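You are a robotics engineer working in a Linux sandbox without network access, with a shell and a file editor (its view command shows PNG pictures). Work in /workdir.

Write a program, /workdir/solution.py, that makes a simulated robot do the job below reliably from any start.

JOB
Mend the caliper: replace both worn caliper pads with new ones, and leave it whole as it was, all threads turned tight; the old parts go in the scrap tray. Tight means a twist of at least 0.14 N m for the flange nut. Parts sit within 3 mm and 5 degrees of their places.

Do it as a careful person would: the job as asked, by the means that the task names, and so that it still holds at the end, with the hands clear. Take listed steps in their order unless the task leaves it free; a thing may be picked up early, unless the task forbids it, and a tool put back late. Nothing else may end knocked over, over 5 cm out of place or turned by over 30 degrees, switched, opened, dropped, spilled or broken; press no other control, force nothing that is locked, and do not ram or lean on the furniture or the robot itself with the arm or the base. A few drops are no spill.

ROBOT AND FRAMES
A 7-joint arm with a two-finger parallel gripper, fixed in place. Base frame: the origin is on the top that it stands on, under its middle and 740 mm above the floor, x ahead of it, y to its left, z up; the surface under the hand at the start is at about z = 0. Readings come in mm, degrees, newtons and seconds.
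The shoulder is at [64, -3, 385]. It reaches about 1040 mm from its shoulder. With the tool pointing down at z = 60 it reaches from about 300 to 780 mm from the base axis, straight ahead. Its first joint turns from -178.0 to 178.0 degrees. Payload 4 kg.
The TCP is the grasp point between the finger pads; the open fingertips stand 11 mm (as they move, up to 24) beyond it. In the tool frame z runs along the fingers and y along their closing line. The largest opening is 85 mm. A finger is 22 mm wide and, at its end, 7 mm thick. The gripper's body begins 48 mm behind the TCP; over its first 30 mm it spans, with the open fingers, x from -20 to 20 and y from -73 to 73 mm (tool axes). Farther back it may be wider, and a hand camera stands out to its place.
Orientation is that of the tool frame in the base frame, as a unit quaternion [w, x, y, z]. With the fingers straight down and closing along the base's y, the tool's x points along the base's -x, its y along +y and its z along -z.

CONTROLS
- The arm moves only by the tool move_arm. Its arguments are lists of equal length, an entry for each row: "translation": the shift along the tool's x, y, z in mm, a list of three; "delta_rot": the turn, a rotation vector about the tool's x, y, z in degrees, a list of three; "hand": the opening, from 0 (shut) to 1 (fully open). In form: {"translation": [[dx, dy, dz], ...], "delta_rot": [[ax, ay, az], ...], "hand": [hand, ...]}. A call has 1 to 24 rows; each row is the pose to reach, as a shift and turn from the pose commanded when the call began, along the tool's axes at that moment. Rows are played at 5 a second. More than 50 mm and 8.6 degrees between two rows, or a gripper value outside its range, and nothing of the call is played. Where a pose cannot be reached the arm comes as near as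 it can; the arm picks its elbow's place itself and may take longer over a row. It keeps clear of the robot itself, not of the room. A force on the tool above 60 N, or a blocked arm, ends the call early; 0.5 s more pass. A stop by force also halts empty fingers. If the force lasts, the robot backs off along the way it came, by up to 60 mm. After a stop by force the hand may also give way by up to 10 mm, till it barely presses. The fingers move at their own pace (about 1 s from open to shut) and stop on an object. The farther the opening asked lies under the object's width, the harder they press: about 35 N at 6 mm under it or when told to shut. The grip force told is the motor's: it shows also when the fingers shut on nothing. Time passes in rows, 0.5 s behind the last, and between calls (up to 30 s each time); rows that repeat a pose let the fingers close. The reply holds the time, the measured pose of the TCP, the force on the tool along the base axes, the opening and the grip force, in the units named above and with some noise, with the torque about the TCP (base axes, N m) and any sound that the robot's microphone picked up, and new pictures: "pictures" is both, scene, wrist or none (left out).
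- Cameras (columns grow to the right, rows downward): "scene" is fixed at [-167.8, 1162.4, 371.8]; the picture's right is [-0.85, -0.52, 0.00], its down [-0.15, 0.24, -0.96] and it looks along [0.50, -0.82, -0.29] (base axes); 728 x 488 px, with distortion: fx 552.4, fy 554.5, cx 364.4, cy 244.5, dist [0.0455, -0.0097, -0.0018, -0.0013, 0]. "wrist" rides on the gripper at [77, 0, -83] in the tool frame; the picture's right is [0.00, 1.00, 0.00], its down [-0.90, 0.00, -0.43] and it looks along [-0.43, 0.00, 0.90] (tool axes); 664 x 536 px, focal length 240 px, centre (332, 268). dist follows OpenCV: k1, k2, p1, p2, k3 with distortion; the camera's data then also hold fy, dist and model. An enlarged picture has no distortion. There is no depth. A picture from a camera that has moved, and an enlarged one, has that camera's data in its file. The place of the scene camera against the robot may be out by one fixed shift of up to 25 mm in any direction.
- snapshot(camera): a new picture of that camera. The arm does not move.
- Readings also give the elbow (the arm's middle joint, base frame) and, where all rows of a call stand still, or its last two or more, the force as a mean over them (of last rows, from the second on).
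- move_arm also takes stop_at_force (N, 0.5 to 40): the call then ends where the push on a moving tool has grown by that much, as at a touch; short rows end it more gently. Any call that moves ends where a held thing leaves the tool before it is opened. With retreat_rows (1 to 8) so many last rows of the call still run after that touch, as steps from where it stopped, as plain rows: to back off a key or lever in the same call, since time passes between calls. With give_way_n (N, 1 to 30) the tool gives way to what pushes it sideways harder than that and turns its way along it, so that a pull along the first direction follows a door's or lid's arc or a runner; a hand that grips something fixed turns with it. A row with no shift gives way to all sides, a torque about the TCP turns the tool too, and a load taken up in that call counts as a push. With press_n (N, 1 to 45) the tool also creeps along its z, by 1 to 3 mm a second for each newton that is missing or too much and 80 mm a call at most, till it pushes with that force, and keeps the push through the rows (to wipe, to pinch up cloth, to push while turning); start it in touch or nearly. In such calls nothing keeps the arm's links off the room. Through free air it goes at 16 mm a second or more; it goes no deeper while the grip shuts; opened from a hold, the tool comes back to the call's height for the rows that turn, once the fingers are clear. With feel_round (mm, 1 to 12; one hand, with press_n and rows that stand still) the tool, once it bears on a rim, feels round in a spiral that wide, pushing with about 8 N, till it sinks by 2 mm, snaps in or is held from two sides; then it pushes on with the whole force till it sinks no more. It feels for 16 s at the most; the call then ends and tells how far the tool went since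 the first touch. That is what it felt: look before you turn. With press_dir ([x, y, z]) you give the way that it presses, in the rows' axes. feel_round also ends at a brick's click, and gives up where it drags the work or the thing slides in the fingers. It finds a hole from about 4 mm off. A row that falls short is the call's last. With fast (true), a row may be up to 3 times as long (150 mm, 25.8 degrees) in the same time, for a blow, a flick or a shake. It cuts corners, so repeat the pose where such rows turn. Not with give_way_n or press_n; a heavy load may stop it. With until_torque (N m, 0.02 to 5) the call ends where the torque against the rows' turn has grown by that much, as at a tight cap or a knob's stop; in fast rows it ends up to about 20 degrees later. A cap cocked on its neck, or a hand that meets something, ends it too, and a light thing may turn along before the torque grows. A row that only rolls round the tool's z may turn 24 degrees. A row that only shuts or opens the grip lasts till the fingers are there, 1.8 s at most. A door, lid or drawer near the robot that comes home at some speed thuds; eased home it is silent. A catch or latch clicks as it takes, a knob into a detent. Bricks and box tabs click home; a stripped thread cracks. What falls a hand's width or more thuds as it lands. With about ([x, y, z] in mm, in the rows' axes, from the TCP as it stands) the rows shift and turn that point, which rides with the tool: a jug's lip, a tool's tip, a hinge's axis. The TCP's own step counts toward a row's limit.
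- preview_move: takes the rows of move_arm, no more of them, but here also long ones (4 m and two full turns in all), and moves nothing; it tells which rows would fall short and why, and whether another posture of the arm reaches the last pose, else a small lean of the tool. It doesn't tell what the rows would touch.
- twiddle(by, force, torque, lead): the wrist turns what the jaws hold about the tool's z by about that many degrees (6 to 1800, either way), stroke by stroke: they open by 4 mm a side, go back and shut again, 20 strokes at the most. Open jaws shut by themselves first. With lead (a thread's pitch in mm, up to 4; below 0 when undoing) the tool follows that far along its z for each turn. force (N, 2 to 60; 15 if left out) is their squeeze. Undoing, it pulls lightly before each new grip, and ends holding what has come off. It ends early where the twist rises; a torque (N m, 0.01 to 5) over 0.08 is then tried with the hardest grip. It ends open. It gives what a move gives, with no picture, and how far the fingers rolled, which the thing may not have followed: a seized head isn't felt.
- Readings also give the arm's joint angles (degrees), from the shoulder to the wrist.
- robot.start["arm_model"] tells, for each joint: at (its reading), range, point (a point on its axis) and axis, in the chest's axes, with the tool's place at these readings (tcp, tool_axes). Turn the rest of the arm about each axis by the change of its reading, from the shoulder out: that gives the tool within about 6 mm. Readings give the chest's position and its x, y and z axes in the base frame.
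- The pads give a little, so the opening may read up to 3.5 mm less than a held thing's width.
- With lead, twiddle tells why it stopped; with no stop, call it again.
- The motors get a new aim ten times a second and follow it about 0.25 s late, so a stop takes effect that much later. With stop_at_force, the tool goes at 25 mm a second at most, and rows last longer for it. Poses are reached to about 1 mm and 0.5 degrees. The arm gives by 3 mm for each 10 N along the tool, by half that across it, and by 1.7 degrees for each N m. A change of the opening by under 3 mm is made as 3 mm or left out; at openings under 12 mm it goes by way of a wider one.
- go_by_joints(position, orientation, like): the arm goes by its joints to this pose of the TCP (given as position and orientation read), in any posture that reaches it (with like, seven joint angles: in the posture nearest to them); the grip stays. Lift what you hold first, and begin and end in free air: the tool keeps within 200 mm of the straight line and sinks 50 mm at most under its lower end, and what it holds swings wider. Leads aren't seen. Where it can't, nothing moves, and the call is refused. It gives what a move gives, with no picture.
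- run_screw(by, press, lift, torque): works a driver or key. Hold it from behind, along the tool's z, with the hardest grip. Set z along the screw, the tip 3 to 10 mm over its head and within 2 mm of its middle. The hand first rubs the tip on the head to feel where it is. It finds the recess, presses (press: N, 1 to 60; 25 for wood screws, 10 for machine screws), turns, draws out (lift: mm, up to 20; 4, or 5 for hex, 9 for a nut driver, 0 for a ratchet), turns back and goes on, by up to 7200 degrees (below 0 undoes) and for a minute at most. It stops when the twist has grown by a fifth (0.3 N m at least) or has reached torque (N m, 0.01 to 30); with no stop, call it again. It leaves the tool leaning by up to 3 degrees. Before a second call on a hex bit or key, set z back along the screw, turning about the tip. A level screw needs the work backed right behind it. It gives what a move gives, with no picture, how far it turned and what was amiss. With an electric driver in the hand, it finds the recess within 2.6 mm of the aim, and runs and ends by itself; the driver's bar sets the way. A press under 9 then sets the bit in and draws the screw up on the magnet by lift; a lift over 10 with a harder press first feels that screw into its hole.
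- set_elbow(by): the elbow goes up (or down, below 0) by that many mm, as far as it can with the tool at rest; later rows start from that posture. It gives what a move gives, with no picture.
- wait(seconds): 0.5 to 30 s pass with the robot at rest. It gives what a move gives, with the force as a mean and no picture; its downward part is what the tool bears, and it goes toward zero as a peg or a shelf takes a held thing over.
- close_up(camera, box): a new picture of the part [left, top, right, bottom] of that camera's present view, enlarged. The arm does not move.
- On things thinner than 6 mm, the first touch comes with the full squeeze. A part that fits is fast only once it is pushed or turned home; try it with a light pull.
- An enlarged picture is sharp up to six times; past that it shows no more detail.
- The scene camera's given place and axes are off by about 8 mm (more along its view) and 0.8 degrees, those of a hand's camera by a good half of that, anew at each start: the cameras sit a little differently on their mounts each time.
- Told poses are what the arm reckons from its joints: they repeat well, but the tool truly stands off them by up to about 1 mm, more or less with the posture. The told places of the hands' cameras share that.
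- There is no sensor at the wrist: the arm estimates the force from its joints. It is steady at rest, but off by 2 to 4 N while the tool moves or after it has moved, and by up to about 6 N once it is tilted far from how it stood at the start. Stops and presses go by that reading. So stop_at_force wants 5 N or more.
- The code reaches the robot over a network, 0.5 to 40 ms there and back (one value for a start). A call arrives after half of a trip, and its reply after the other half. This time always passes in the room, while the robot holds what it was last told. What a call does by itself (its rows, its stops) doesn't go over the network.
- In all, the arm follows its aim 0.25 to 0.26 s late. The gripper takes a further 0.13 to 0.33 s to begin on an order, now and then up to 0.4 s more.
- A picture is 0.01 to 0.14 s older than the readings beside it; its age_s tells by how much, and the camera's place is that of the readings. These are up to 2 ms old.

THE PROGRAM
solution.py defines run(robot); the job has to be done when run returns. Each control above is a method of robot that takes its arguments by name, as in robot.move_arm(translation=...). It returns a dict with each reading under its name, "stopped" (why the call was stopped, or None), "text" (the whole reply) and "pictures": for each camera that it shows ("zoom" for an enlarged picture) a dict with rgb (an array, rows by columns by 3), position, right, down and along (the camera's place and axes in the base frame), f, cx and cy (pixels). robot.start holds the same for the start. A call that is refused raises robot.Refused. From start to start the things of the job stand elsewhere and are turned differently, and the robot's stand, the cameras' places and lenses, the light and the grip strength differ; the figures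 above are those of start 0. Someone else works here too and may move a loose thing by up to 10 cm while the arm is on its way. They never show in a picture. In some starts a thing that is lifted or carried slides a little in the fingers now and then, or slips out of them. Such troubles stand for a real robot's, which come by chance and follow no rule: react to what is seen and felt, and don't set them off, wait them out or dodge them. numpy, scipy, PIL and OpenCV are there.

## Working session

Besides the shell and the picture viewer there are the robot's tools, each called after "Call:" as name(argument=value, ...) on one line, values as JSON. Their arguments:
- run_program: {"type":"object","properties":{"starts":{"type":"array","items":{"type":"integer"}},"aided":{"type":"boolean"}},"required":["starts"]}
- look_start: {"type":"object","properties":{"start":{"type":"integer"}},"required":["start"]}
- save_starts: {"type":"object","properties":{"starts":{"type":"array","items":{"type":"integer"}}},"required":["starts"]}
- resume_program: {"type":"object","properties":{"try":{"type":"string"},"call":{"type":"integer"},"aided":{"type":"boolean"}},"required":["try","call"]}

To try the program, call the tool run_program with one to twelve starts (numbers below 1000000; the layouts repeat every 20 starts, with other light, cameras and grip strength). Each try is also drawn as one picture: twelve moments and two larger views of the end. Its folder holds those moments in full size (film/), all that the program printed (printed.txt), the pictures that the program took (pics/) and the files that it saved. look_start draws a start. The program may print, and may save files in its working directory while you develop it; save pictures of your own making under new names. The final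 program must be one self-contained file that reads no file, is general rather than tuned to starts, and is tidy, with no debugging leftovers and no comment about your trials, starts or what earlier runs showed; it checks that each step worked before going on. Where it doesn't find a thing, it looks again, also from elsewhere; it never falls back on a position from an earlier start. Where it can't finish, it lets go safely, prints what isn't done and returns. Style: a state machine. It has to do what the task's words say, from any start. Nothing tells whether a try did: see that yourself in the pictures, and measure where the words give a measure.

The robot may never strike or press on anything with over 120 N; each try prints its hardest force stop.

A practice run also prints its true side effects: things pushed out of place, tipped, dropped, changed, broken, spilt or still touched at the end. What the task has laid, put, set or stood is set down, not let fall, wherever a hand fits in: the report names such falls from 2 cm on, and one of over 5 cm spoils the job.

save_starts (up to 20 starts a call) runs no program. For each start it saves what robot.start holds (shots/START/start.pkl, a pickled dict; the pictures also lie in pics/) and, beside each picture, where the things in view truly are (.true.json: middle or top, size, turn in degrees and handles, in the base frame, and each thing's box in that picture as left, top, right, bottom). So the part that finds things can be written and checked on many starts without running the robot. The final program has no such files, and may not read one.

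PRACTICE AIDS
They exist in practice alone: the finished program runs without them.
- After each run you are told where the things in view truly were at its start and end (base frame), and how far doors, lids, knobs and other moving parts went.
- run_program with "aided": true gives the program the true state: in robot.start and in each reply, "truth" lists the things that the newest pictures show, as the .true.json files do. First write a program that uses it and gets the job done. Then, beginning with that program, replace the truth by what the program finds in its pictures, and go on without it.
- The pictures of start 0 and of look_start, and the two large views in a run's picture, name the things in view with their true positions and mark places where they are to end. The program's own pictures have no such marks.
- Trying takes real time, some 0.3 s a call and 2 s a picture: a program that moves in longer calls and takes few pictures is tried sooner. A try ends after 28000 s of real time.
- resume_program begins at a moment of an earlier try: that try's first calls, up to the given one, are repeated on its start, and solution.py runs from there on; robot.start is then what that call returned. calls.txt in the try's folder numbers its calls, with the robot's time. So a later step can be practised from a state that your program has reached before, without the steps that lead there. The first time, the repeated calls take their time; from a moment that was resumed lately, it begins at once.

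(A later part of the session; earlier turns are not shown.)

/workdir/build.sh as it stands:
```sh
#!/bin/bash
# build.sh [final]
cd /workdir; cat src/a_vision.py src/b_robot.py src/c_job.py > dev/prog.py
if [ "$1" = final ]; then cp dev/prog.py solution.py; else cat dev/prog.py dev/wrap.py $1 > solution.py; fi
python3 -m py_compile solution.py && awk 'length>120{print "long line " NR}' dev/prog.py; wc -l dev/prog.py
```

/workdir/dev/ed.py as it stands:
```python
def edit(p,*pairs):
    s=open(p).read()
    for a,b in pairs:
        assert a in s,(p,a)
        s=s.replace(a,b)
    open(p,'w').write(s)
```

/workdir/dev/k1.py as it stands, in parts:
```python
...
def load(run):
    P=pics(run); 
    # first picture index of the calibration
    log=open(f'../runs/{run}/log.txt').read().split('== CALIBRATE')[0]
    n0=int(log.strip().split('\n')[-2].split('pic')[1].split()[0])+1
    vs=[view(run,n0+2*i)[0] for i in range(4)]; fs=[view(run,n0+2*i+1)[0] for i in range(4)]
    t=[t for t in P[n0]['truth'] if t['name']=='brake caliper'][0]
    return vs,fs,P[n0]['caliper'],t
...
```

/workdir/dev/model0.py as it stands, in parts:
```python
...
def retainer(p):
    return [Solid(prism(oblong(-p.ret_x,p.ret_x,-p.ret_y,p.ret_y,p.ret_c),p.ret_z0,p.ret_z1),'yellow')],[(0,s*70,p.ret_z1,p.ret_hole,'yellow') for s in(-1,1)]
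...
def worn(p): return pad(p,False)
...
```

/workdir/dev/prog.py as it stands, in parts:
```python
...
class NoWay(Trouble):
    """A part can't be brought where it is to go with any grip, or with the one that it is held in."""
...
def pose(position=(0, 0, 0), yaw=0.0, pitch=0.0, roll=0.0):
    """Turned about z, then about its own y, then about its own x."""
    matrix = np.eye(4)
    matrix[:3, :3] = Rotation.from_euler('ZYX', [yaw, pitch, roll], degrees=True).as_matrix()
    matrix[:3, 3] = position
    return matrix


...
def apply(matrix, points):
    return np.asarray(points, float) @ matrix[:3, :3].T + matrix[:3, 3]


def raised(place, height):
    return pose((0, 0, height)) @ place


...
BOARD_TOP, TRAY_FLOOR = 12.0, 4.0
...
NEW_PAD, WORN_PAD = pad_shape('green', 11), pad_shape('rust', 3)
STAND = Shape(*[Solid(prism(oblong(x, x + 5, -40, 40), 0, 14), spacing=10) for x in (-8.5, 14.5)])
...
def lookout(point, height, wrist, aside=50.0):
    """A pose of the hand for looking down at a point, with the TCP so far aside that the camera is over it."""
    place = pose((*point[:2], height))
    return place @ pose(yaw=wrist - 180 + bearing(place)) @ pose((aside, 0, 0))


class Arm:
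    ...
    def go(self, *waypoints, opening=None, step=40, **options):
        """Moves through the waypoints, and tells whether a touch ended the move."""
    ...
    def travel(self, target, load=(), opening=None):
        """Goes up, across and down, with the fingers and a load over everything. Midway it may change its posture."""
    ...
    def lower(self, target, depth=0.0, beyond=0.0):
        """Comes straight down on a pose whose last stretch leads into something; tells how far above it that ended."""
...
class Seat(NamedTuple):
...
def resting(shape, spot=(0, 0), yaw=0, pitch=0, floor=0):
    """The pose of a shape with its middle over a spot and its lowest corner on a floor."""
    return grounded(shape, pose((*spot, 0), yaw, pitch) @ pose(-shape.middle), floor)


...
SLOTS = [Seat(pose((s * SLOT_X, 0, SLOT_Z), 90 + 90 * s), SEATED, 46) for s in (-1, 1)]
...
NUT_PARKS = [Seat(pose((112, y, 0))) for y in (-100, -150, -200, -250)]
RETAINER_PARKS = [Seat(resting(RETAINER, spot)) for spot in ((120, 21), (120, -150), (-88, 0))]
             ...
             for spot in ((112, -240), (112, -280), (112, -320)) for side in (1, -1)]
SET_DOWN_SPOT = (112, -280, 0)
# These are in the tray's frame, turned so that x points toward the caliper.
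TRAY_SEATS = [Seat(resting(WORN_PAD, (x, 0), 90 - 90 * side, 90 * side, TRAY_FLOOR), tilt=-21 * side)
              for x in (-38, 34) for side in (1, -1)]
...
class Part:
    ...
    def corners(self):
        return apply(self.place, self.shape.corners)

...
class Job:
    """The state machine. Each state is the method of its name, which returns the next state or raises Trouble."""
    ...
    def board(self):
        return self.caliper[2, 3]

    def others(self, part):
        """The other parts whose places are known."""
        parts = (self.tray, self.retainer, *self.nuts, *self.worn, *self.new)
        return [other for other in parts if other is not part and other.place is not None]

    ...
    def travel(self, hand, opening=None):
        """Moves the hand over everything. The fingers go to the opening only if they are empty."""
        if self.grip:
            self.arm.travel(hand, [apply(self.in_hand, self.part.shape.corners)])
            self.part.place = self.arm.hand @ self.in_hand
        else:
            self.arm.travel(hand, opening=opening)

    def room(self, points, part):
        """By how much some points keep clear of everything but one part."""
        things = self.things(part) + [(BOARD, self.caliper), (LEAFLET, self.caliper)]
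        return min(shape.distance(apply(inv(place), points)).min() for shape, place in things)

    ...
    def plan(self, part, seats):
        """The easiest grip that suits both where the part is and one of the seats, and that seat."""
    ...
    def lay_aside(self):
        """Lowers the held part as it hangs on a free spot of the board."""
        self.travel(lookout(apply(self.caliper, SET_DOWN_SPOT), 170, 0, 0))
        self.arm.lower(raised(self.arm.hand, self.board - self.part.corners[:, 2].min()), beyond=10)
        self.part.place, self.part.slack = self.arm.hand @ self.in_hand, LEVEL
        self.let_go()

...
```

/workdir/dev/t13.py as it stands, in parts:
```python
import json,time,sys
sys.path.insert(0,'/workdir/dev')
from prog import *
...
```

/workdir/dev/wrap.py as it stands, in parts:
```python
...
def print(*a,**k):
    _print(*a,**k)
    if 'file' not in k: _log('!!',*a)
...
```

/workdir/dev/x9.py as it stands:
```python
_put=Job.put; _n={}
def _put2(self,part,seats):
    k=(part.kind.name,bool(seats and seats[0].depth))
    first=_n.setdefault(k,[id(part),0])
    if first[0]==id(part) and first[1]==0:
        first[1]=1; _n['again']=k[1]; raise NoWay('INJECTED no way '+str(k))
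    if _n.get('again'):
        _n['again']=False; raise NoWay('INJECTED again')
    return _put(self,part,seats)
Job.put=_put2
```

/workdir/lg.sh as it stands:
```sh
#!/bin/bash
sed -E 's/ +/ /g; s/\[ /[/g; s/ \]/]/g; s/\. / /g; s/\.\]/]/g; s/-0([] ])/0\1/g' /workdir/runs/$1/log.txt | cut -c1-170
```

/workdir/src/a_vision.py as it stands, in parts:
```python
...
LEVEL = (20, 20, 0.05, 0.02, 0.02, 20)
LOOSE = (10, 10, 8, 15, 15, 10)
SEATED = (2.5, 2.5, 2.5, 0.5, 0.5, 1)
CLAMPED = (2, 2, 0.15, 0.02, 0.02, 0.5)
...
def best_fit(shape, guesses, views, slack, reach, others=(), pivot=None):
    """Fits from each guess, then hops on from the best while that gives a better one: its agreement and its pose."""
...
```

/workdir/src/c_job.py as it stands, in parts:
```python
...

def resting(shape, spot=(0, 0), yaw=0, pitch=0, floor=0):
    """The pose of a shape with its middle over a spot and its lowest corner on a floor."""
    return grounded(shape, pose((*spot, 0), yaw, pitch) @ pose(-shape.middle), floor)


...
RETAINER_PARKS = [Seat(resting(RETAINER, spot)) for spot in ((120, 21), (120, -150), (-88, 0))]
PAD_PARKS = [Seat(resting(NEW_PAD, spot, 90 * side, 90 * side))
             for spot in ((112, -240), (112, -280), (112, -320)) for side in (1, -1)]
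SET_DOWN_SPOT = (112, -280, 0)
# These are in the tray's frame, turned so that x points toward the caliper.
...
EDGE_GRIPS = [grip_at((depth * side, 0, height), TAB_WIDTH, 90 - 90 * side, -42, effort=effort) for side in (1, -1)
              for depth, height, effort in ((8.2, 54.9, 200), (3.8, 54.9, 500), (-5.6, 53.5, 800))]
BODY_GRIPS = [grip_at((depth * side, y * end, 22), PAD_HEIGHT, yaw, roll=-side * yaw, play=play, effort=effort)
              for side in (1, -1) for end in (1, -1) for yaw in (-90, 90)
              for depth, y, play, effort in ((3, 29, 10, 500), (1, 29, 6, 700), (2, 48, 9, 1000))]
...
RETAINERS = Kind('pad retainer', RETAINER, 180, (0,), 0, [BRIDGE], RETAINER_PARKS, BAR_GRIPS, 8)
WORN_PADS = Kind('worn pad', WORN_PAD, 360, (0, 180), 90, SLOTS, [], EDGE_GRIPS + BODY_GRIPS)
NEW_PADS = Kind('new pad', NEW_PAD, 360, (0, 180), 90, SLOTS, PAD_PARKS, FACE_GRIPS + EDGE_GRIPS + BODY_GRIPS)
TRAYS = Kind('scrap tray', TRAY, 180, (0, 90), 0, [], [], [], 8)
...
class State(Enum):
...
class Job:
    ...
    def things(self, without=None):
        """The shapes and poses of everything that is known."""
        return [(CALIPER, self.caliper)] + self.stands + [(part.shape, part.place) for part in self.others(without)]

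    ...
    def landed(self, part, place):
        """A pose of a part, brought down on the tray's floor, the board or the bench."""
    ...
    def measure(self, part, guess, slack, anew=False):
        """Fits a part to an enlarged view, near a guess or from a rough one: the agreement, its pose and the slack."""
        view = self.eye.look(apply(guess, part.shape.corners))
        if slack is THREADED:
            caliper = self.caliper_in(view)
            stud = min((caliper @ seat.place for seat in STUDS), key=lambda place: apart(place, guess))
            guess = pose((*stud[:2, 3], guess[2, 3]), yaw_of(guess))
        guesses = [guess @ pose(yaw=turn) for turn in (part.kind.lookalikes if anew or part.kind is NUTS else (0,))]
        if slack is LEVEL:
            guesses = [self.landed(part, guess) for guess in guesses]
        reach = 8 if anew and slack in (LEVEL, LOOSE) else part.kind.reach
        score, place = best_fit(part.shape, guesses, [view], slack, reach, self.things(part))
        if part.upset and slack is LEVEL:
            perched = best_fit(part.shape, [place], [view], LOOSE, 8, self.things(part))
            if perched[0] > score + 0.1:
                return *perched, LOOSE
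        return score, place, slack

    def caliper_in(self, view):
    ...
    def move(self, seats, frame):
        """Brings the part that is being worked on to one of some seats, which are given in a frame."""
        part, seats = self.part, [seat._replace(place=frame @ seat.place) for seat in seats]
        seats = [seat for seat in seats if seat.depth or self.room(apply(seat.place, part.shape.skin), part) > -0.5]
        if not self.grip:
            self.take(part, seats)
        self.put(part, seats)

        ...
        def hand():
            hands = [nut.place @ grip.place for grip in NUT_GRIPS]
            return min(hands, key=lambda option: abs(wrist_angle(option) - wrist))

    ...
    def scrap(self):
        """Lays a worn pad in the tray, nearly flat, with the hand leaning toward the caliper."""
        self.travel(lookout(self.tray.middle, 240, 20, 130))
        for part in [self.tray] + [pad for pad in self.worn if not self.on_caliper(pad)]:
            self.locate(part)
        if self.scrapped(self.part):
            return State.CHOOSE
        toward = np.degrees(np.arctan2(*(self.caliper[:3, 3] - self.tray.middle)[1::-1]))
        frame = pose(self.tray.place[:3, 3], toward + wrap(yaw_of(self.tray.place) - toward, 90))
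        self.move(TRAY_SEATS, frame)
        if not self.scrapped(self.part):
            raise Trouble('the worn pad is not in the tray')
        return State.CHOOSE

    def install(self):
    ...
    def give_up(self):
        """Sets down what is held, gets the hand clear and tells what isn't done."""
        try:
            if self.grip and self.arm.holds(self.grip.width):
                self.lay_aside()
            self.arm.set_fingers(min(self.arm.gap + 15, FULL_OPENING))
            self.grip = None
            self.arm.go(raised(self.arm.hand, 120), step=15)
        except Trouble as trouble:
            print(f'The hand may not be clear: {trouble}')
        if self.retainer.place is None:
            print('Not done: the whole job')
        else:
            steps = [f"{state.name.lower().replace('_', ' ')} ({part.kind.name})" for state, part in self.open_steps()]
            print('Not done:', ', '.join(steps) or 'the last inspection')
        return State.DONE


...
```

Call:
run_program(starts=[133,120,124], aided=true)

```text
start 133: the program ran to its end; ended at 545 s after 312 calls; force stops 0; side effects: none; picture: runs/049_start133/film.png
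truly, at the start (base frame, mm): pad retainer middle [225.0, 430.0, 92.0], turned -90.0 degrees; new caliper pad middle [185.0, 200.0, 45.0], turned -90.0 degrees; new caliper pad middle [260.0, 200.0, 45.0], turned -90.0 degrees; flange nut middle [225.0, 500.0, 104.0], turned -90.0 degrees; flange nut middle [225.0, 360.0, 104.0], turned -90.0 degrees; worn caliper pad middle [206.0, 430.0, 73.0], turned -90.0 degrees; worn caliper pad middle [244.0, 430.0, 73.0], turned 90.0 degrees; scrap top [225.0, 680.0, 16.0], turned -90.0 degrees; brake caliper middle [225.0, 430.0, 63.0], turned -90.0 degrees; caliper board middle [255.0, 430.0, 13.0], turned -90.0 degrees; caliper leaflet middle [520.0, 430.0, 133.0], turned -89.0 degrees
truly, at the end (base frame, mm): pad retainer middle [334.0, 147.0, 26.0], turned -151.0 degrees; new caliper pad middle [185.0, 200.0, 45.0], turned -90.0 degrees; new caliper pad middle [260.0, 200.0, 45.0], turned -90.0 degrees; flange nut middle [337.0, 332.0, 18.0], turned 30.0 degrees; flange nut middle [336.0, 149.0, 18.0], turned -1.0 degrees; worn caliper pad middle [372.0, 168.0, 30.0], turned 119.0 degrees; worn caliper pad middle [244.0, 430.0, 73.0], turned 90.0 degrees; scrap top [225.0, 680.0, 16.0], turned -90.0 degrees; brake caliper middle [225.0, 430.0, 63.0], turned -90.0 degrees; scrap tray middle [225.0, 680.0, 27.0], turned -90.0 degrees; caliper board middle [255.0, 430.0, 13.0], turned -90.0 degrees; caliper leaflet middle [520.0, 430.0, 133.0], turned -89.0 degrees
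PARK: INJECTED no way ('flange nut', False)
PARK: INJECTED no way ('pad retainer', False)
SCRAP: INJECTED no way ('worn pad', False)
SCRAP: there is no way to take the worn pad where it is to go
SCRAP: there is no way to take the worn pad where it is to go
SCRAP: there is no way to take the worn pad where it is to go
SCRAP: there is no way to take the worn pad where it is to go
SCRAP: there is no way to take the worn pad where it is to go
SCRAP: there is no way to take the worn pad where it is to go
SCRAP: there is no way to take the worn pad where it is to go
SCRAP: there is no way to take the worn pad where it is to go
SCRAP: there is no way to take the worn pad where it is to go
SCRAP: there is no way to take the worn pad where it is to go
SCRAP: there is no way to take the worn pad where it is to go
SCRAP: there is no way to take the worn pad where it is to go
SCRAP: there is no way to take the worn pad where it is to go
SCRAP: there is no way to take the worn pad where it is to go
SCRAP: there is no way to take the worn pad where it is to go
SCRAP: there is no way to take the worn pad where it is to go
SCRAP: there is no way to take the worn pad where it is to go
SCRAP: there is no way to take the worn pad where it is to go
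SCRAP: there is no way to take the worn pad where it is to go
SCRAP: there is no way to take the worn pad where it is to go
SCRAP: there is no way to take the worn pad where it is to go
SCRAP: there is no way to take the worn pad where it is to go
Not done: scrap (worn pad), scrap (worn pad), install (new pad), install (new pad), install (pad retainer), install (flange nut), install (flange nut)
clock 544.9

start 120: the program ran to its end; ended at 1147 s after 578 calls; force stops 0; side effects: none; picture: runs/049_start120/film.png
truly, at the start (base frame, mm): pad retainer middle [275.0, 480.0, 92.0], turned -90.0 degrees; new caliper pad middle [235.0, 250.0, 45.0], turned -90.0 degrees; new caliper pad middle [310.0, 250.0, 45.0], turned -90.0 degrees; flange nut middle [275.0, 550.0, 104.0], turned -90.0 degrees; flange nut middle [275.0, 410.0, 104.0], turned -90.0 degrees; worn caliper pad middle [256.0, 480.0, 73.0], turned -90.0 degrees; worn caliper pad middle [294.0, 480.0, 73.0], turned 90.0 degrees; scrap top [275.0, 730.0, 16.0], turned -90.0 degrees; brake caliper middle [275.0, 480.0, 63.0], turned -90.0 degrees; caliper board middle [305.0, 480.0, 13.0], turned -90.0 degrees
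truly, at the end (base frame, mm): pad retainer middle [275.0, 481.0, 92.0], turned -90.0 degrees; new caliper pad middle [260.0, 480.0, 73.0], turned -90.0 degrees; new caliper pad middle [290.0, 481.0, 73.0], turned 90.0 degrees; flange nut middle [275.0, 550.0, 104.0], turned 10.0 degrees; flange nut middle [275.0, 410.0, 104.0], turned 8.0 degrees; worn caliper pad middle [276.0, 771.0, 20.0], turned 180.0 degrees; worn caliper pad middle [276.0, 698.0, 20.0], turned 0.0 degrees; scrap top [275.0, 730.0, 16.0], turned -90.0 degrees; brake caliper middle [275.0, 480.0, 63.0], turned -90.0 degrees; caliper board middle [305.0, 480.0, 13.0], turned -90.0 degrees; caliper leaflet middle [569.0, 473.0, 133.0], turned -90.0 degrees; scrap tray middle [275.0, 730.0, 27.0], turned -90.0 degrees
PARK: INJECTED no way ('flange nut', False)
PARK: INJECTED no way ('pad retainer', False)
SCRAP: INJECTED no way ('worn pad', False)
PARK: INJECTED no way ('new pad', False)
PARK: INJECTED again
PARK: INJECTED again
clock 1147.2

start 124: the program ran to its end; ended at 1223 s after 604 calls; force stops 0; side effects: none; picture: runs/049_start124/film.png
truly, at the start (base frame, mm): pad retainer middle [225.0, 530.0, 92.0], turned -90.0 degrees; new caliper pad middle [185.0, 300.0, 45.0], turned -90.0 degrees; new caliper pad middle [260.0, 300.0, 45.0], turned -90.0 degrees; flange nut middle [225.0, 600.0, 104.0], turned -90.0 degrees; flange nut middle [225.0, 460.0, 104.0], turned -90.0 degrees; worn caliper pad middle [206.0, 530.0, 73.0], turned -90.0 degrees; worn caliper pad middle [244.0, 530.0, 73.0], turned 90.0 degrees; scrap top [225.0, 780.0, 16.0], turned -90.0 degrees; brake caliper middle [225.0, 530.0, 63.0], turned -90.0 degrees
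truly, at the end (base frame, mm): pad retainer middle [226.0, 531.0, 92.0], turned -90.0 degrees; new caliper pad middle [211.0, 531.0, 73.0], turned -90.0 degrees; new caliper pad middle [240.0, 531.0, 73.0], turned 90.0 degrees; flange nut middle [225.0, 601.0, 104.0], turned 4.0 degrees; flange nut middle [225.0, 461.0, 104.0], turned 3.0 degrees; worn caliper pad middle [226.0, 821.0, 20.0], turned -180.0 degrees; worn caliper pad middle [225.0, 749.0, 20.0], turned -1.0 degrees; scrap top [225.0, 780.0, 16.0], turned -90.0 degrees; brake caliper middle [225.0, 531.0, 63.0], turned -90.0 degrees; caliper board middle [255.0, 530.0, 13.0], turned -90.0 degrees; caliper leaflet middle [529.0, 534.0, 133.0], turned -89.0 degrees; scrap tray middle [225.0, 780.0, 27.0], turned -90.0 degrees
PARK: INJECTED no way ('flange nut', False)
PARK: INJECTED no way ('pad retainer', False)
SCRAP: INJECTED no way ('worn pad', False)
PARK: INJECTED no way ('new pad', False)
PARK: INJECTED again
PARK: INJECTED again
clock 1223.4
```

```bash
cd /workdir; cat > /tmp/e.py <<'E'
import sys; sys.path.insert(0,'/workdir/dev')
from ed import edit
edit('/workdir/src/c_job.py',
("SET_DOWN_SPOT = (112, -280, 0)\n","SET_DOWN_SPOTS = [(112, -280, 0), (112, -180, 0), (120, 20, 0), (-190, 60, 0)]\n"),
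("""        \"\"\"Lowers the held part as it hangs on a free spot of the board.\"\"\"
        self.travel(lookout(apply(self.caliper, SET_DOWN_SPOT), 170, 0, 0))
        self.arm.lower(raised(self.arm.hand, self.board - self.part.corners[:, 2].min()), beyond=10)
""","""        \"\"\"Lowers the held part as it hangs on a free spot, and lets it go.\"\"\"
        taken = np.array([other.middle for other in self.others(self.part)])
        spot = max(apply(self.caliper, SET_DOWN_SPOTS), key=lambda spot: min(*norm(taken - spot, axis=1), 80))
        self.travel(lookout(spot, 170, 0, 0))
        self.arm.lower(raised(self.arm.hand, self.board - self.part.corners[:, 2].min()), beyond=BOARD_TOP + 5)
"""))
E
python3 /tmp/e.py; grep -n "BOARD_TOP" src/a_vision.py | head -3; ./build.sh dev/x9.py; python3 -m pyflakes dev/prog.py 2>&1 | head
```

```text
160:BOARD_TOP, TRAY_FLOOR = 12.0, 4.0
231:              Solid(prism(oblong(-900, 900, -900, 900), -100, -BOARD_TOP), spacing=300))
321:    spots = np.mgrid[-700:701:8, -700:701:8, BOARD_TOP:BOARD_TOP + 1].reshape(3, -1).T
1378 dev/prog.py
python3.13: No module named pyflakes
```

Call:
run_program(starts=[133,128], aided=true)

```text
start 133: the program ran to its end; ended at 543 s after 312 calls; force stops 0; side effects: none; picture: runs/050_start133/film.png
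truly, at the start (base frame, mm): pad retainer middle [225.0, 430.0, 92.0], turned -90.0 degrees; new caliper pad middle [185.0, 200.0, 45.0], turned -90.0 degrees; new caliper pad middle [260.0, 200.0, 45.0], turned -90.0 degrees; flange nut middle [225.0, 500.0, 104.0], turned -90.0 degrees; flange nut middle [225.0, 360.0, 104.0], turned -90.0 degrees; worn caliper pad middle [206.0, 430.0, 73.0], turned -90.0 degrees; worn caliper pad middle [244.0, 430.0, 73.0], turned 90.0 degrees; scrap top [225.0, 680.0, 16.0], turned -90.0 degrees; brake caliper middle [225.0, 430.0, 63.0], turned -90.0 degrees; caliper board middle [255.0, 430.0, 13.0], turned -90.0 degrees; caliper leaflet middle [520.0, 430.0, 133.0], turned -89.0 degrees
truly, at the end (base frame, mm): pad retainer middle [320.0, 231.0, 35.0], turned -136.0 degrees; new caliper pad middle [185.0, 200.0, 45.0], turned -90.0 degrees; new caliper pad middle [260.0, 200.0, 45.0], turned -90.0 degrees; flange nut middle [337.0, 330.0, 18.0], turned 30.0 degrees; flange nut middle [337.0, 150.0, 18.0], turned -1.0 degrees; worn caliper pad middle [349.0, 456.0, 16.0], turned 147.0 degrees; worn caliper pad middle [244.0, 430.0, 73.0], turned 90.0 degrees; scrap top [225.0, 680.0, 16.0], turned -90.0 degrees; brake caliper middle [225.0, 430.0, 63.0], turned -90.0 degrees; scrap tray middle [225.0, 680.0, 27.0], turned -90.0 degrees; caliper board middle [255.0, 430.0, 13.0], turned -90.0 degrees; caliper leaflet middle [520.0, 430.0, 133.0], turned -89.0 degrees
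PARK: INJECTED no way ('flange nut', False)
PARK: INJECTED no way ('pad retainer', False)
SCRAP: INJECTED no way ('worn pad', False)
SCRAP: there is no way to take the worn pad where it is to go
SCRAP: there is no way to take the worn pad where it is to go
SCRAP: there is no way to take the worn pad where it is to go
SCRAP: there is no way to take the worn pad where it is to go
SCRAP: there is no way to take the worn pad where it is to go
SCRAP: there is no way to take the worn pad where it is to go
SCRAP: there is no way to take the worn pad where it is to go
SCRAP: there is no way to take the worn pad where it is to go
SCRAP: there is no way to take the worn pad where it is to go
SCRAP: there is no way to take the worn pad where it is to go
SCRAP: there is no way to take the worn pad where it is to go
SCRAP: there is no way to take the worn pad where it is to go
SCRAP: there is no way to take the worn pad where it is to go
SCRAP: there is no way to take the worn pad where it is to go
SCRAP: there is no way to take the worn pad where it is to go
SCRAP: there is no way to take the worn pad where it is to go
SCRAP: there is no way to take the worn pad where it is to go
SCRAP: there is no way to take the worn pad where it is to go
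SCRAP: there is no way to take the worn pad where it is to go
SCRAP: there is no way to take the worn pad where it is to go
SCRAP: there is no way to take the worn pad where it is to go
SCRAP: there is no way to take the worn pad where it is to go
Not done: scrap (worn pad), scrap (worn pad), install (new pad), install (new pad), install (pad retainer), install (flange nut), install (flange nut)
clock 543.0

start 128: the program ran to its end; ended at 1184 s after 593 calls; force stops 0; side effects: none; picture: runs/050_start128/film.png
truly, at the start (base frame, mm): pad retainer middle [275.0, 530.0, 92.0], turned -90.0 degrees; new caliper pad middle [236.0, 300.0, 45.0], turned -90.0 degrees; new caliper pad middle [311.0, 300.0, 45.0], turned -90.0 degrees; flange nut middle [275.0, 600.0, 104.0], turned -90.0 degrees; flange nut middle [275.0, 460.0, 104.0], turned -90.0 degrees; worn caliper pad middle [256.0, 530.0, 73.0], turned -90.0 degrees; worn caliper pad middle [294.0, 530.0, 73.0], turned 90.0 degrees; scrap top [275.0, 780.0, 16.0], turned -90.0 degrees; brake caliper middle [275.0, 530.0, 63.0], turned -90.0 degrees
truly, at the end (base frame, mm): pad retainer middle [275.0, 531.0, 92.0], turned -90.0 degrees; new caliper pad middle [261.0, 530.0, 73.0], turned -90.0 degrees; new caliper pad middle [290.0, 531.0, 73.0], turned 90.0 degrees; flange nut middle [275.0, 600.0, 104.0], turned 6.0 degrees; flange nut middle [275.0, 460.0, 104.0], turned 5.0 degrees; worn caliper pad middle [276.0, 820.0, 20.0], turned -180.0 degrees; worn caliper pad middle [276.0, 747.0, 20.0], turned 0.0 degrees; scrap top [275.0, 780.0, 16.0], turned -90.0 degrees; brake caliper middle [275.0, 530.0, 63.0], turned -90.0 degrees; caliper board middle [305.0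, 530.0, 13.0], turned -90.0 degrees; caliper leaflet middle [580.0, 530.0, 133.0], turned -90.0 degrees; scrap tray middle [275.0, 780.0, 27.0], turned -90.0 degrees
PARK: INJECTED no way ('flange nut', False)
PARK: INJECTED no way ('pad retainer', False)
SCRAP: INJECTED no way ('worn pad', False)
SCRAP: there is no way to take the worn pad where it is to go
PARK: INJECTED no way ('new pad', False)
PARK: INJECTED again
PARK: INJECTED again
clock 1183.6
```

```bash
cd /workdir; cat dev/t11.py; ./lg.sh 050_start133 | grep -B12 -m1 'there is no way' | cut -c1-140
```

```text
import warnings; warnings.simplefilter('ignore')
from prog import *
import pickle,time
np.set_printoptions(legacy='1.25',suppress=True,linewidth=200,precision=0)
def six(M): return np.r_[M[:3,3],lean(M),wrist_angle(C@M)].round(0)
class R:
    start=pickle.load(open('/workdir/shots/0/start.pkl','rb'))
    def snapshot(s,**k): return s.start
def attempt(j,part,seats):
    seats=[s._replace(place=C@s.place) for s in seats]
    seats=[s for s in seats if s.depth or j.room(apply(s.place,part.shape.skin),part)>-.5]
    try: g,s=j.plan(part,seats)
    except NoWay: return None
    i=[x is g for x in part.kind.grips].index(True)
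    r=f"g{i} {six(inv(C)@part.place@g.place)}->{six(inv(C)@s.entry@g.place)}"; part.place=s.place; return r
STATES={'toppled':pose((-36.6,-232,37.6),0,122.5),'toppled2':pose((38.4,-232,37.6),0,122.5),
 'back':grounded(NEW_PAD,pose((-50,-230,0),0,-103),0),'back2':grounded(NEW_PAD,pose((24,-230,0),0,-90),14),'flatback':resting(NEW_PAD,(-90,-230),8,-90),'top':resting(NEW_PAD,(20,0),5,90,74),'top2':resting(NEW_PAD,(-20,0),5,-90,74)}
for xy in ((225,430),(275,530)):
  for name,st in STATES.items():
   for other in (0,1):
    j=Job(R()); C=j.caliper=pose((*xy,12)); j.tray.place=C@pose((0,250,0))
    j.stands=[(STAND,C@pose((x,-230,0))) for x in (-45,30)]
    j.retainer.place=C@RETAINER_PARKS[0].place
    for n,s in zip(j.nuts,NUT_PARKS): n.place=C@s.place
    for n,s in zip(j.worn,TRAY_SEATS[::2]): n.place=j.tray.place@pose(yaw=-90)@s.place
    if not name.startswith('top') or name.startswith('topp'): j.new[1].place=C@SLOTS[other].place
    elif other: continue
    p=j.new[0]; p.place=C@st; t=time.time()
    out=[attempt(j,p,j.free_seats(p))]
    if not out[0]: out=[attempt(j,p,PAD_PARKS)]; out.append(attempt(j,p,j.free_seats(p)))
    print(xy,name,other,*out,f'{time.time()-t:.1f}s'.replace('. ',' '))
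415 == SET_DOWN
418 swing from [53 34 -18 90 12 58 106] [205 180 737]
425 swung [58 33 -11 90 7 58 -12] [271 441 263 -122]
434 lower short -0.9 lateral [0.1 -0.2] hand [120.2 19.7 61 -122.5 0 0] F [-1.0, 1.2, -3.4] q [53 54 -8 88 10 38 -8]
435 fingers 41.0 41.5 0.1
437 == RECOVER
439 fingers 53.5 53.5 0.1
441 fit worn pic 37 0.21 [143.1 51.1 2.9 -122.7 42 0] err [5.9 6.1 22.4] tilt 90 <<<<
441 fit worn pic 37 0.63 [141.5 53.7 4.8 -51.6 89.5 70.8] err [-0.9 0.5 -0.6] tilt 90
441 == SCRAP
444 fit tray pic 38 0.59 [0.7 249.7 0 -0.1 0 0] err [-0.5 0.1 0] tilt 0
444 fit worn pic 39 0.54 [142.2 54.1 5.9 120.2 89.7 -117.1] err [-0.4 1 0.3] tilt 90
444 !! SCRAP: there is no way to take the worn pad where it is to go
```

```bash
cd /workdir; cat > dev/t15.py <<'E'
import warnings; warnings.simplefilter('ignore')
from prog import *
import pickle,time,sys
from multiprocessing import Pool
class R:
    start=pickle.load(open('/workdir/shots/0/start.pkl','rb'))
    def snapshot(s,**k): return s.start
def attempt(j,part,seats,F):
    seats=[s._replace(place=F@s.place) for s in seats]
    seats=[s for s in seats if s.depth or j.room(apply(s.place,part.shape.skin),part)>-.5]
    try: g,s=j.plan(part,seats)
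    except NoWay: return False
    part.place=s.place; return True
def case(a):
    kind,xy,spot,floor,pitch=a; out=''
    for yaw in range(0,360,30):
        j=Job(R()); C=j.caliper=pose((*xy,12)); j.tray.place=C@pose((0,250,0)); T=j.tray.place@pose(yaw=-90)
        j.stands=[(STAND,C@pose((x,-230,0))) for x in (-45,30)]
        j.retainer.place=C@RETAINER_PARKS[0].place
        for n,s in zip(j.nuts,NUT_PARKS): n.place=C@s.place
        if kind=='worn':
            for n,s in zip(j.new,j.stands): n.place=s[1]
            j.worn[1].place=T@TRAY_SEATS[0].place; p=j.worn[0]; goal=(TRAY_SEATS,T)
            parks=p.kind.parks or [Seat(resting(WORN_PAD,s,90*side,90*side)) for s in ((112,-240),(112,-280),(112,-320)) for side in (1,-1)]
        else:
            for n,s in zip(j.worn,TRAY_SEATS[::2]): n.place=T@s.place
            j.new[1].place=C@SLOTS[0].place; p=j.new[0]; goal=([SLOTS[1]],C); parks=p.kind.parks
        p.place=C@resting(p.shape,spot,yaw,pitch,floor)
        if j.room(apply(p.place,p.shape.skin),p)<-1: out+='.'; continue
        out+='D' if attempt(j,p,*goal) else ('P' if attempt(j,p,*goal) else 'p') if attempt(j,p,parks,C) else 'X'
    return a,out
cases=[(k,xy,s,f,p) for k in sys.argv[1:] for xy in ((225,430),(275,530)) for s,f in (((0,0),102),((-110,0),0),((0,130),0),((-20,-145),0),((112,-280),0)) for p in (90,-90)]
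with Pool() as P:
    for a,o in P.imap(case,cases): print(*a,o)
E
nproc; cd dev; time python3 t15.py worn new
```

```text
2
worn (225, 430) (0, 0) 102 90 DDPPDDDDPPDD
worn (225, 430) (0, 0) 102 -90 DDPPDDDDPPDD
worn (225, 430) (-110, 0) 0 90 PPP...D...PP
worn (225, 430) (-110, 0) 0 -90 D...PPPPP...
worn (225, 430) (0, 130) 0 90 ............
worn (225, 430) (0, 130) 0 -90 ............
worn (225, 430) (-20, -145) 0 90 ..P......P..
worn (225, 430) (-20, -145) 0 -90 ...P....P...
worn (225, 430) (112, -280) 0 90 DPDDPPPPPDDD
worn (225, 430) (112, -280) 0 -90 PPPDDDDPDDPP
worn (275, 530) (0, 0) 102 90 DPPPPDDDDDDD
worn (275, 530) (0, 0) 102 -90 DDDDDDDPPPPD
worn (275, 530) (-110, 0) 0 90 PPP...D...PP
worn (275, 530) (-110, 0) 0 -90 D...PPPPP...
worn (275, 530) (0, 130) 0 90 ............
worn (275, 530) (0, 130) 0 -90 ............
worn (275, 530) (-20, -145) 0 90 ..P......P..
worn (275, 530) (-20, -145) 0 -90 ...P....P...
worn (275, 530) (112, -280) 0 90 DPDDPPPPPDDD
worn (275, 530) (112, -280) 0 -90 PPPDDDDPDDPP
new (225, 430) (0, 0) 102 90 DDPDDDDDPPDD
new (225, 430) (0, 0) 102 -90 DDPPDDDDPPDD
new (225, 430) (-110, 0) 0 90 PPPP.DDD.PPP
new (225, 430) (-110, 0) 0 -90 D...PPPPP...
new (225, 430) (0, 130) 0 90 ............
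new (225, 430) (0, 130) 0 -90 ............
new (225, 430) (-20, -145) 0 90 ..PP.....P..
new (225, 430) (-20, -145) 0 -90 ...P....PP..
new (225, 430) (112, -280) 0 90 DPDDDDPPPDDD
new (225, 430) (112, -280) 0 -90 PPPDDDDPDDDD
new (275, 530) (0, 0) 102 90 DPPPPDDDDDDD
new (275, 530) (0, 0) 102 -90 DDDDDDDPPPPD
new (275, 530) (-110, 0) 0 90 PPPP.DDD.DPP
new (275, 530) (-110, 0) 0 -90 D...PPPPP...
new (275, 530) (0, 130) 0 90 ............
new (275, 530) (0, 130) 0 -90 ............
new (275, 530) (-20, -145) 0 90 ..PP.....P..
new (275, 530) (-20, -145) 0 -90 ...P....PP..
new (275, 530) (112, -280) 0 90 DPDDDDPPPDDD
new (275, 530) (112, -280) 0 -90 PPPDDDDPDDDD
real	0m25.918s
user	0m48.789s
sys	0m1.163s
```

```bash
cd /workdir; cat > /tmp/e.py <<'E'
import sys; sys.path.insert(0,'/workdir/dev')
from ed import edit
edit('/workdir/src/c_job.py',
("""PAD_PARKS = [Seat(resting(NEW_PAD, spot, 90 * side, 90 * side))
             for spot in ((112, -240), (112, -280), (112, -320)) for side in (1, -1)]
""","""WORN_PARKS, NEW_PARKS = ([Seat(resting(pad, (112, y), 90 * side, 90 * side)) for y in (-240, -280, -320)
                          for side in (1, -1)] for pad in (WORN_PAD, NEW_PAD))
"""),
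("SLOTS, [], EDGE_GRIPS + BODY_GRIPS)","SLOTS, WORN_PARKS, EDGE_GRIPS + BODY_GRIPS)"),
("SLOTS, PAD_PARKS, FACE","SLOTS, NEW_PARKS, FACE"),
("""        self.move(TRAY_SEATS, frame)
""","""        try:
            self.move(TRAY_SEATS, frame)
        except NoWay:
            return State.PARK
"""))
E
python3 /tmp/e.py; cat > dev/x9.py <<'E'
_put=Job.put; _n={}
def _put2(self,part,seats):
    if part.kind is WORN_PADS and _n.get(id(part),0)<2:
        _n[id(part)]=_n.get(id(part),0)+1; raise NoWay('INJECTED')
    return _put(self,part,seats)
Job.put=_put2
SET_DOWN_SPOTS[:]=[(-125,0,0)]
def _stop(self):
    if any(map(self.fitted,self.new)) and not self.grip: return State.DONE
    return _choose(self)
_choose=Job.choose; Job.choose=_stop
E
sed -i 's/SET_DOWN_SPOTS\[:\]=.*/SET_DOWN_SPOTS[:]=SET_DOWN_SPOTS[3:]/' dev/x9.py; ./build.sh dev/x9.py
```

```text
1381 dev/prog.py
```

Call:
run_program(starts=[133,128], aided=true)

```text
start 133: the program ran to its end; ended at 706 s after 420 calls; force stops 0; side effects: none; picture: runs/051_start133/film.png
truly, at the start (base frame, mm): pad retainer middle [225.0, 430.0, 92.0], turned -90.0 degrees; new caliper pad middle [185.0, 200.0, 45.0], turned -90.0 degrees; new caliper pad middle [260.0, 200.0, 45.0], turned -90.0 degrees; flange nut middle [225.0, 500.0, 104.0], turned -90.0 degrees; flange nut middle [225.0, 360.0, 104.0], turned -90.0 degrees; worn caliper pad middle [206.0, 430.0, 73.0], turned -90.0 degrees; worn caliper pad middle [244.0, 430.0, 73.0], turned 90.0 degrees; scrap top [225.0, 680.0, 16.0], turned -90.0 degrees; brake caliper middle [225.0, 430.0, 63.0], turned -90.0 degrees; caliper board middle [255.0, 430.0, 13.0], turned -90.0 degrees; caliper leaflet middle [520.0, 430.0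, 133.0], turned -89.0 degrees
truly, at the end (base frame, mm): pad retainer middle [345.0, 452.0, 19.0], turned -90.0 degrees; new caliper pad middle [185.0, 200.0, 45.0], turned -90.0 degrees; new caliper pad middle [260.0, 200.0, 45.0], turned -90.0 degrees; flange nut middle [337.0, 280.0, 18.0], turned 30.0 degrees; flange nut middle [337.0, 330.0, 18.0], turned 30.0 degrees; worn caliper pad middle [226.0, 721.0, 20.0], turned 180.0 degrees; worn caliper pad middle [33.0, 509.0, 4.0], turned 3.0 degrees; scrap top [225.0, 680.0, 16.0], turned -90.0 degrees; brake caliper middle [225.0, 430.0, 63.0], turned -90.0 degrees; scrap tray middle [225.0, 680.0, 27.0], turned -90.0 degrees; caliper board middle [255.0, 430.0, 13.0], turned -90.0 degrees; caliper leaflet middle [520.0, 430.0, 133.0], turned -89.0 degrees
PARK: INJECTED
PARK: INJECTED
PARK: there is no way to take the worn pad where it is to go
PARK: there is no way to take the worn pad where it is to go
PARK: there is no way to take the worn pad where it is to go
PARK: there is no way to take the worn pad where it is to go
PARK: there is no way to take the worn pad where it is to go
PARK: there is no way to take the worn pad where it is to go
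PARK: there is no way to take the worn pad where it is to go
PARK: there is no way to take the worn pad where it is to go
PARK: there is no way to take the worn pad where it is to go
PARK: there is no way to take the worn pad where it is to go
PARK: there is no way to take the worn pad where it is to go
PARK: there is no way to take the worn pad where it is to go
PARK: there is no way to take the worn pad where it is to go
PARK: there is no way to take the worn pad where it is to go
PARK: there is no way to take the worn pad where it is to go
PARK: there is no way to take the worn pad where it is to go
PARK: there is no way to take the worn pad where it is to go
PARK: there is no way to take the worn pad where it is to go
PARK: there is no way to take the worn pad where it is to go
PARK: there is no way to take the worn pad where it is to go
PARK: there is no way to take the worn pad where it is to go
PARK: there is no way to take the worn pad where it is to go
PARK: there is no way to take the worn pad where it is to go
Not done: scrap (worn pad), install (new pad), install (new pad), install (pad retainer), install (flange nut), install (flange nut)
clock 706.0

start 128: the program ran to its end; ended at 704 s after 409 calls; force stops 0; side effects: none; picture: runs/051_start128/film.png
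truly, at the start (base frame, mm): pad retainer middle [275.0, 530.0, 92.0], turned -90.0 degrees; new caliper pad middle [236.0, 300.0, 45.0], turned -90.0 degrees; new caliper pad middle [311.0, 300.0, 45.0], turned -90.0 degrees; flange nut middle [275.0, 600.0, 104.0], turned -90.0 degrees; flange nut middle [275.0, 460.0, 104.0], turned -90.0 degrees; worn caliper pad middle [256.0, 530.0, 73.0], turned -90.0 degrees; worn caliper pad middle [294.0, 530.0, 73.0], turned 90.0 degrees; scrap top [275.0, 780.0, 16.0], turned -90.0 degrees; brake caliper middle [275.0, 530.0, 63.0], turned -90.0 degrees
truly, at the end (base frame, mm): pad retainer middle [396.0, 552.0, 19.0], turned -90.0 degrees; new caliper pad middle [236.0, 300.0, 45.0], turned -90.0 degrees; new caliper pad middle [311.0, 300.0, 45.0], turned -90.0 degrees; flange nut middle [388.0, 381.0, 18.0], turned 30.0 degrees; flange nut middle [388.0, 431.0, 18.0], turned 30.0 degrees; worn caliper pad middle [276.0, 821.0, 20.0], turned 179.0 degrees; worn caliper pad middle [85.0, 607.0, 4.0], turned -3.0 degrees; scrap top [275.0, 780.0, 16.0], turned -90.0 degrees; brake caliper middle [275.0, 530.0, 63.0], turned -90.0 degrees; scrap tray middle [275.0, 780.0, 27.0], turned -90.0 degrees; caliper board middle [305.0, 530.0, 13.0], turned -90.0 degrees; caliper leaflet middle [580.0, 530.0, 133.0], turned -90.0 degrees
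PARK: INJECTED
PARK: INJECTED
PARK: there is no way to take the worn pad where it is to go
PARK: there is no way to take the worn pad where it is to go
PARK: there is no way to take the worn pad where it is to go
PARK: there is no way to take the worn pad where it is to go
PARK: there is no way to take the worn pad where it is to go
PARK: there is no way to take the worn pad where it is to go
PARK: there is no way to take the worn pad where it is to go
PARK: there is no way to take the worn pad where it is to go
PARK: there is no way to take the worn pad where it is to go
PARK: there is no way to take the worn pad where it is to go
PARK: there is no way to take the worn pad where it is to go
PARK: there is no way to take the worn pad where it is to go
PARK: there is no way to take the worn pad where it is to go
PARK: there is no way to take the worn pad where it is to go
PARK: there is no way to take the worn pad where it is to go
PARK: there is no way to take the worn pad where it is to go
PARK: there is no way to take the worn pad where it is to go
PARK: there is no way to take the worn pad where it is to go
PARK: there is no way to take the worn pad where it is to go
PARK: there is no way to take the worn pad where it is to go
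PARK: there is no way to take the worn pad where it is to go
PARK: there is no way to take the worn pad where it is to go
PARK: there is no way to take the worn pad where it is to go
The hand may not be clear: the arm fell short of a pose
Not done: scrap (worn pad), install (new pad), install (new pad), install (pad retainer), install (flange nut), install (flange nut)
clock 703.7
```

```bash
cd /workdir; ./lg.sh 051_start128 | grep -B16 -A8 -m1 'there is no way' | cut -c1-140;  ./lg.sh 051_start128 | tail -8;  ./lg.sh 051_start133 | grep -B8 -m1 'there is no way' | cut -c1-140; ./lg.sh 050_start128 | grep -B8 -A8 -m1 'there is no way' | cut -c1-140
```

```text
540 == PARK
540 !! PARK: INJECTED
540 == SET_DOWN
543 swing from [84 42 13 71 -9 67 110] [95 283 695]
549 swung [82 43 10 71 -7 68 16] [187 560 263 -92]
558 lower short -13.5 lateral [-0.2 1.2] hand [-190.7 60 47.2 -92.3 0.7 -0.1] F [-0.4, 1.3, 3.4] q [91 60 7 76 -9 44 7]
560 fingers 41.0 41.5 0.0
562 == RECOVER
563 fingers 53.5 53.2 0.0
565 fit worn pic 55 0.19 [-190.1 106.5 -10.2 87.4 -42.7 0.1] err [-0.7 7.8 22.3] tilt 90 <<<<
565 fit worn pic 55 0.59 [-188.3 108.7 -18.4 91.2 -74.1 -3.8] err [0.5 0 -0.7] tilt 90
565 == SCRAP
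568 fit tray pic 56 0.56 [0 249.7 0 0 0 0] err [0.6 -1 -0.8] tilt 0
568 fit worn pic 57 0.58 [1.2 323.5 9.5 179.6 90 -89.7] err [0.4 -1.3 -0.8] tilt 90
568 fit worn pic 58 0.38 [-193.4 107.6 -18.6 -18.2 -87.5 104.7] err [-5 -2.9 -10.3] tilt 90 <<<<
568 == PARK
568 !! PARK: there is no way to take the worn pad where it is to go
568 == RECOVER
572 fingers 65.5 65.2 0.0
572 swing from [72 63 7 32 -6 85 26] [180 355 575]
573 swung [76 64 24 32 -21 87 31] [285 650 240 -85]
573 fit worn pic 59 0.39 [-193.8 107.5 -19.2 -19.5 -87.1 105.8] err [-5.5 -2.9 -10.9] tilt 90 <<<<
573 == SCRAP
575 fit tray pic 60 0.57 [0.4 249.9 0 0 0 0] err [1 -0.8 -0.8] tilt 0
575 fit worn pic 61 0.58 [1.7 323.6 9.5 -169.8 90 -79.1] err [0.8 -1.1 -0.8] tilt 90
698 fit worn pic 146 0.40 [-193.7 107.5 -19.4 -17.5 -87.1 103.9] err [-5.4 -2.9 -11.1] tilt 90 <<<<
698 == PARK
698 !! PARK: there is no way to take the worn pad where it is to go
698 == GIVE_UP
701 fingers 85.0 85.2 0.0
704 go failed: at [285.7 648.5 341.3 -85.7 0.3 -0.1] aim [array([285.6, 649.6, 360.2, -85.2, 0 , -0.3])] [70.8, 67.9, 13.1, 1.6, -13.3, 110.3, 23.8] clock: 703.7 position
704 !! The hand may not be clear: the arm fell short of a pose
704 !! Not done: scrap (worn pad), install (new pad), install (new pad), install (pad retainer), install (flange nut), install (flange nut)
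570 fingers 53.5 53.5 0.2
572 fit worn pic 53 0.20 [-194.9 108.9 -10.3 92.7 -42.6 0] err [-2.9 8.5 23.1] tilt 90 <<<<
572 fit worn pic 53 0.62 [-193.2 111.3 -18.3 95.3 -74.2 -2.8] err [-0.8 0.8 0.2] tilt 90
572 == SCRAP
575 fit tray pic 54 0.59 [0.6 249.8 0 -0.1 0 0] err [-0.8 0.2 0.1] tilt 0
575 fit worn pic 55 0.59 [1.5 323.5 9.5 -136.7 90 -46.6] err [-1 -0.2 0.1] tilt 90
575 fit worn pic 56 0.44 [-198.4 110 -19 -6.5 -87.6 98.4] err [-6.2 -2.2 -9.6] tilt 90 <<<<
575 == PARK
575 !! PARK: there is no way to take the worn pad where it is to go
485 fingers 41.0 41.5 0.0
487 == RECOVER
488 fingers 53.5 53.2 0.2
490 fit worn pic 44 0.18 [-189 113.1 -8.8 -92.3 42.4 0.3] err [-0.9 7.2 21.8] tilt 90 <<<<
490 fit worn pic 44 0.64 [-187.6 115 -7.7 -98.7 89.2 -6.2] err [0.2 -0.6 -1.5] tilt 90
490 == SCRAP
494 fit tray pic 45 0.57 [0.3 249.9 0 0 0 0] err [0.7 -0.8 -0.7] tilt 0
494 fit worn pic 46 0.51 [-191.1 112 -13.4 159.7 88.3 -107.3] err [-3.7 -3.5 -7.9] tilt 90 <<<<
494 !! SCRAP: there is no way to take the worn pad where it is to go
494 == RECOVER
497 fingers 65.5 65.5 0.1
497 swing from [73 63 7 32 -6 85 26] [177 356 576]
498 swung [76 63 22 33 -20 86 30] [285 650 239 -86]
498 fit worn pic 47 0.52 [-191.2 112.1 -13.3 160.1 88.2 -106.8] err [-3.8 -3.4 -7.8] tilt 90 <<<<
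498 == SCRAP
500 fit tray pic 48 0.56 [0.3 250 0 0 0 0] err [0.7 -0.8 -0.7] tilt 0
500 fit worn pic 49 0.51 [-186.8 116 -5.4 -28.6 89.1 63.6] err [1.2 0.5 0.6] tilt 90
```

```bash
cd /workdir; cat > /tmp/e.py <<'E'
import sys; sys.path.insert(0,'/workdir/dev')
from ed import edit
edit('/workdir/src/a_vision.py',
("LOOSE = (10, 10, 8, 15, 15, 10)\n","PERCHED = (10, 10, 8, 0.02, 0.02, 10)\nLOOSE = (10, 10, 8, 15, 15, 10)\n"))
edit('/workdir/src/c_job.py',
("""def resting(shape,""","""def levelled(shape, place):
    \"\"\"The pose of a shape turned about its middle till the steepest of its axes is vertical.\"\"\"
    axis = max((way * axis for axis in place[:3, :3].T for way in (-1, 1)), key=itemgetter(2))
    turn = pose(apply(place, shape.middle))
    turn[:3, :3] = Rotation.align_vectors([(0, 0, 1)], [axis])[0].as_matrix()
    return turn @ pose(-turn[:3, 3]) @ place


def resting(shape,"""),
("""        if part.upset and slack is LEVEL:
            perched = best_fit(part.shape, [place], [view], LOOSE, 8, self.things(part))
            if perched[0] > score + 0.1:
                return *perched, LOOSE
        return score, place, slack
""","""        return self.how_it_rests(part, place, view) if part.upset and slack in (LEVEL, LOOSE) else (score, place, slack)

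    def how_it_rests(self, part, guess, view):
        \"\"\"Fits a part as lying on the floor, as perched on something and as leaning, preferring them in that order.\"\"\"
        others = self.things(part)
        leaning = best_fit(part.shape, [guess], [view], LOOSE, 8, others)
        perched = best_fit(part.shape, [levelled(part.shape, leaning[1])], [view], PERCHED, 8, others)
        lying = best_fit(part.shape, [self.landed(part, perched[1])], [view], LEVEL, 8, others)
        if lying[0] + 0.1 > max(perched[0], leaning[0]):
            return *lying, LEVEL
        return *(perched if perched[0] + 0.02 > leaning[0] else leaning), LOOSE
"""),
("""            self.arm.go(raised(self.arm.hand, 120), step=15)
""","""            self.arm.go(raised(self.arm.hand, np.clip(220 - self.arm.hand[2, 3], 0, 120)), step=15)
"""))
E
python3 /tmp/e.py; ./build.sh dev/x9.py; ls runs | grep -E '^0(29|31|32)'; head -c 300 dev/x2.py | tail -c 100; grep -n "State\.\|if " dev/x2.py | cut -c1-150
```

```text
1396 dev/prog.py
029_start44
031_start44
032_start61
032_start64
032_start66
032_start67
032_start73
032_start77
2.0, 145.0], [-175.0, 175.0], [-117.0, 117.0], [-175.0, 175.0]], 'point': [[60.0, 0.0, -128.3], [64.3:    if 'arm_model' not in robot.start: robot.start['arm_model']={'at': [50.83, 25.26, -6.03, 84.99, 2.73, 69.9, 122.78], 'range': [[-175.0, 175.0], 
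12:    job.find_caliper=lambda:State.RECOVER
20:    if self.troubles>3 or self.fitted(self.retainer): return State.DONE
```

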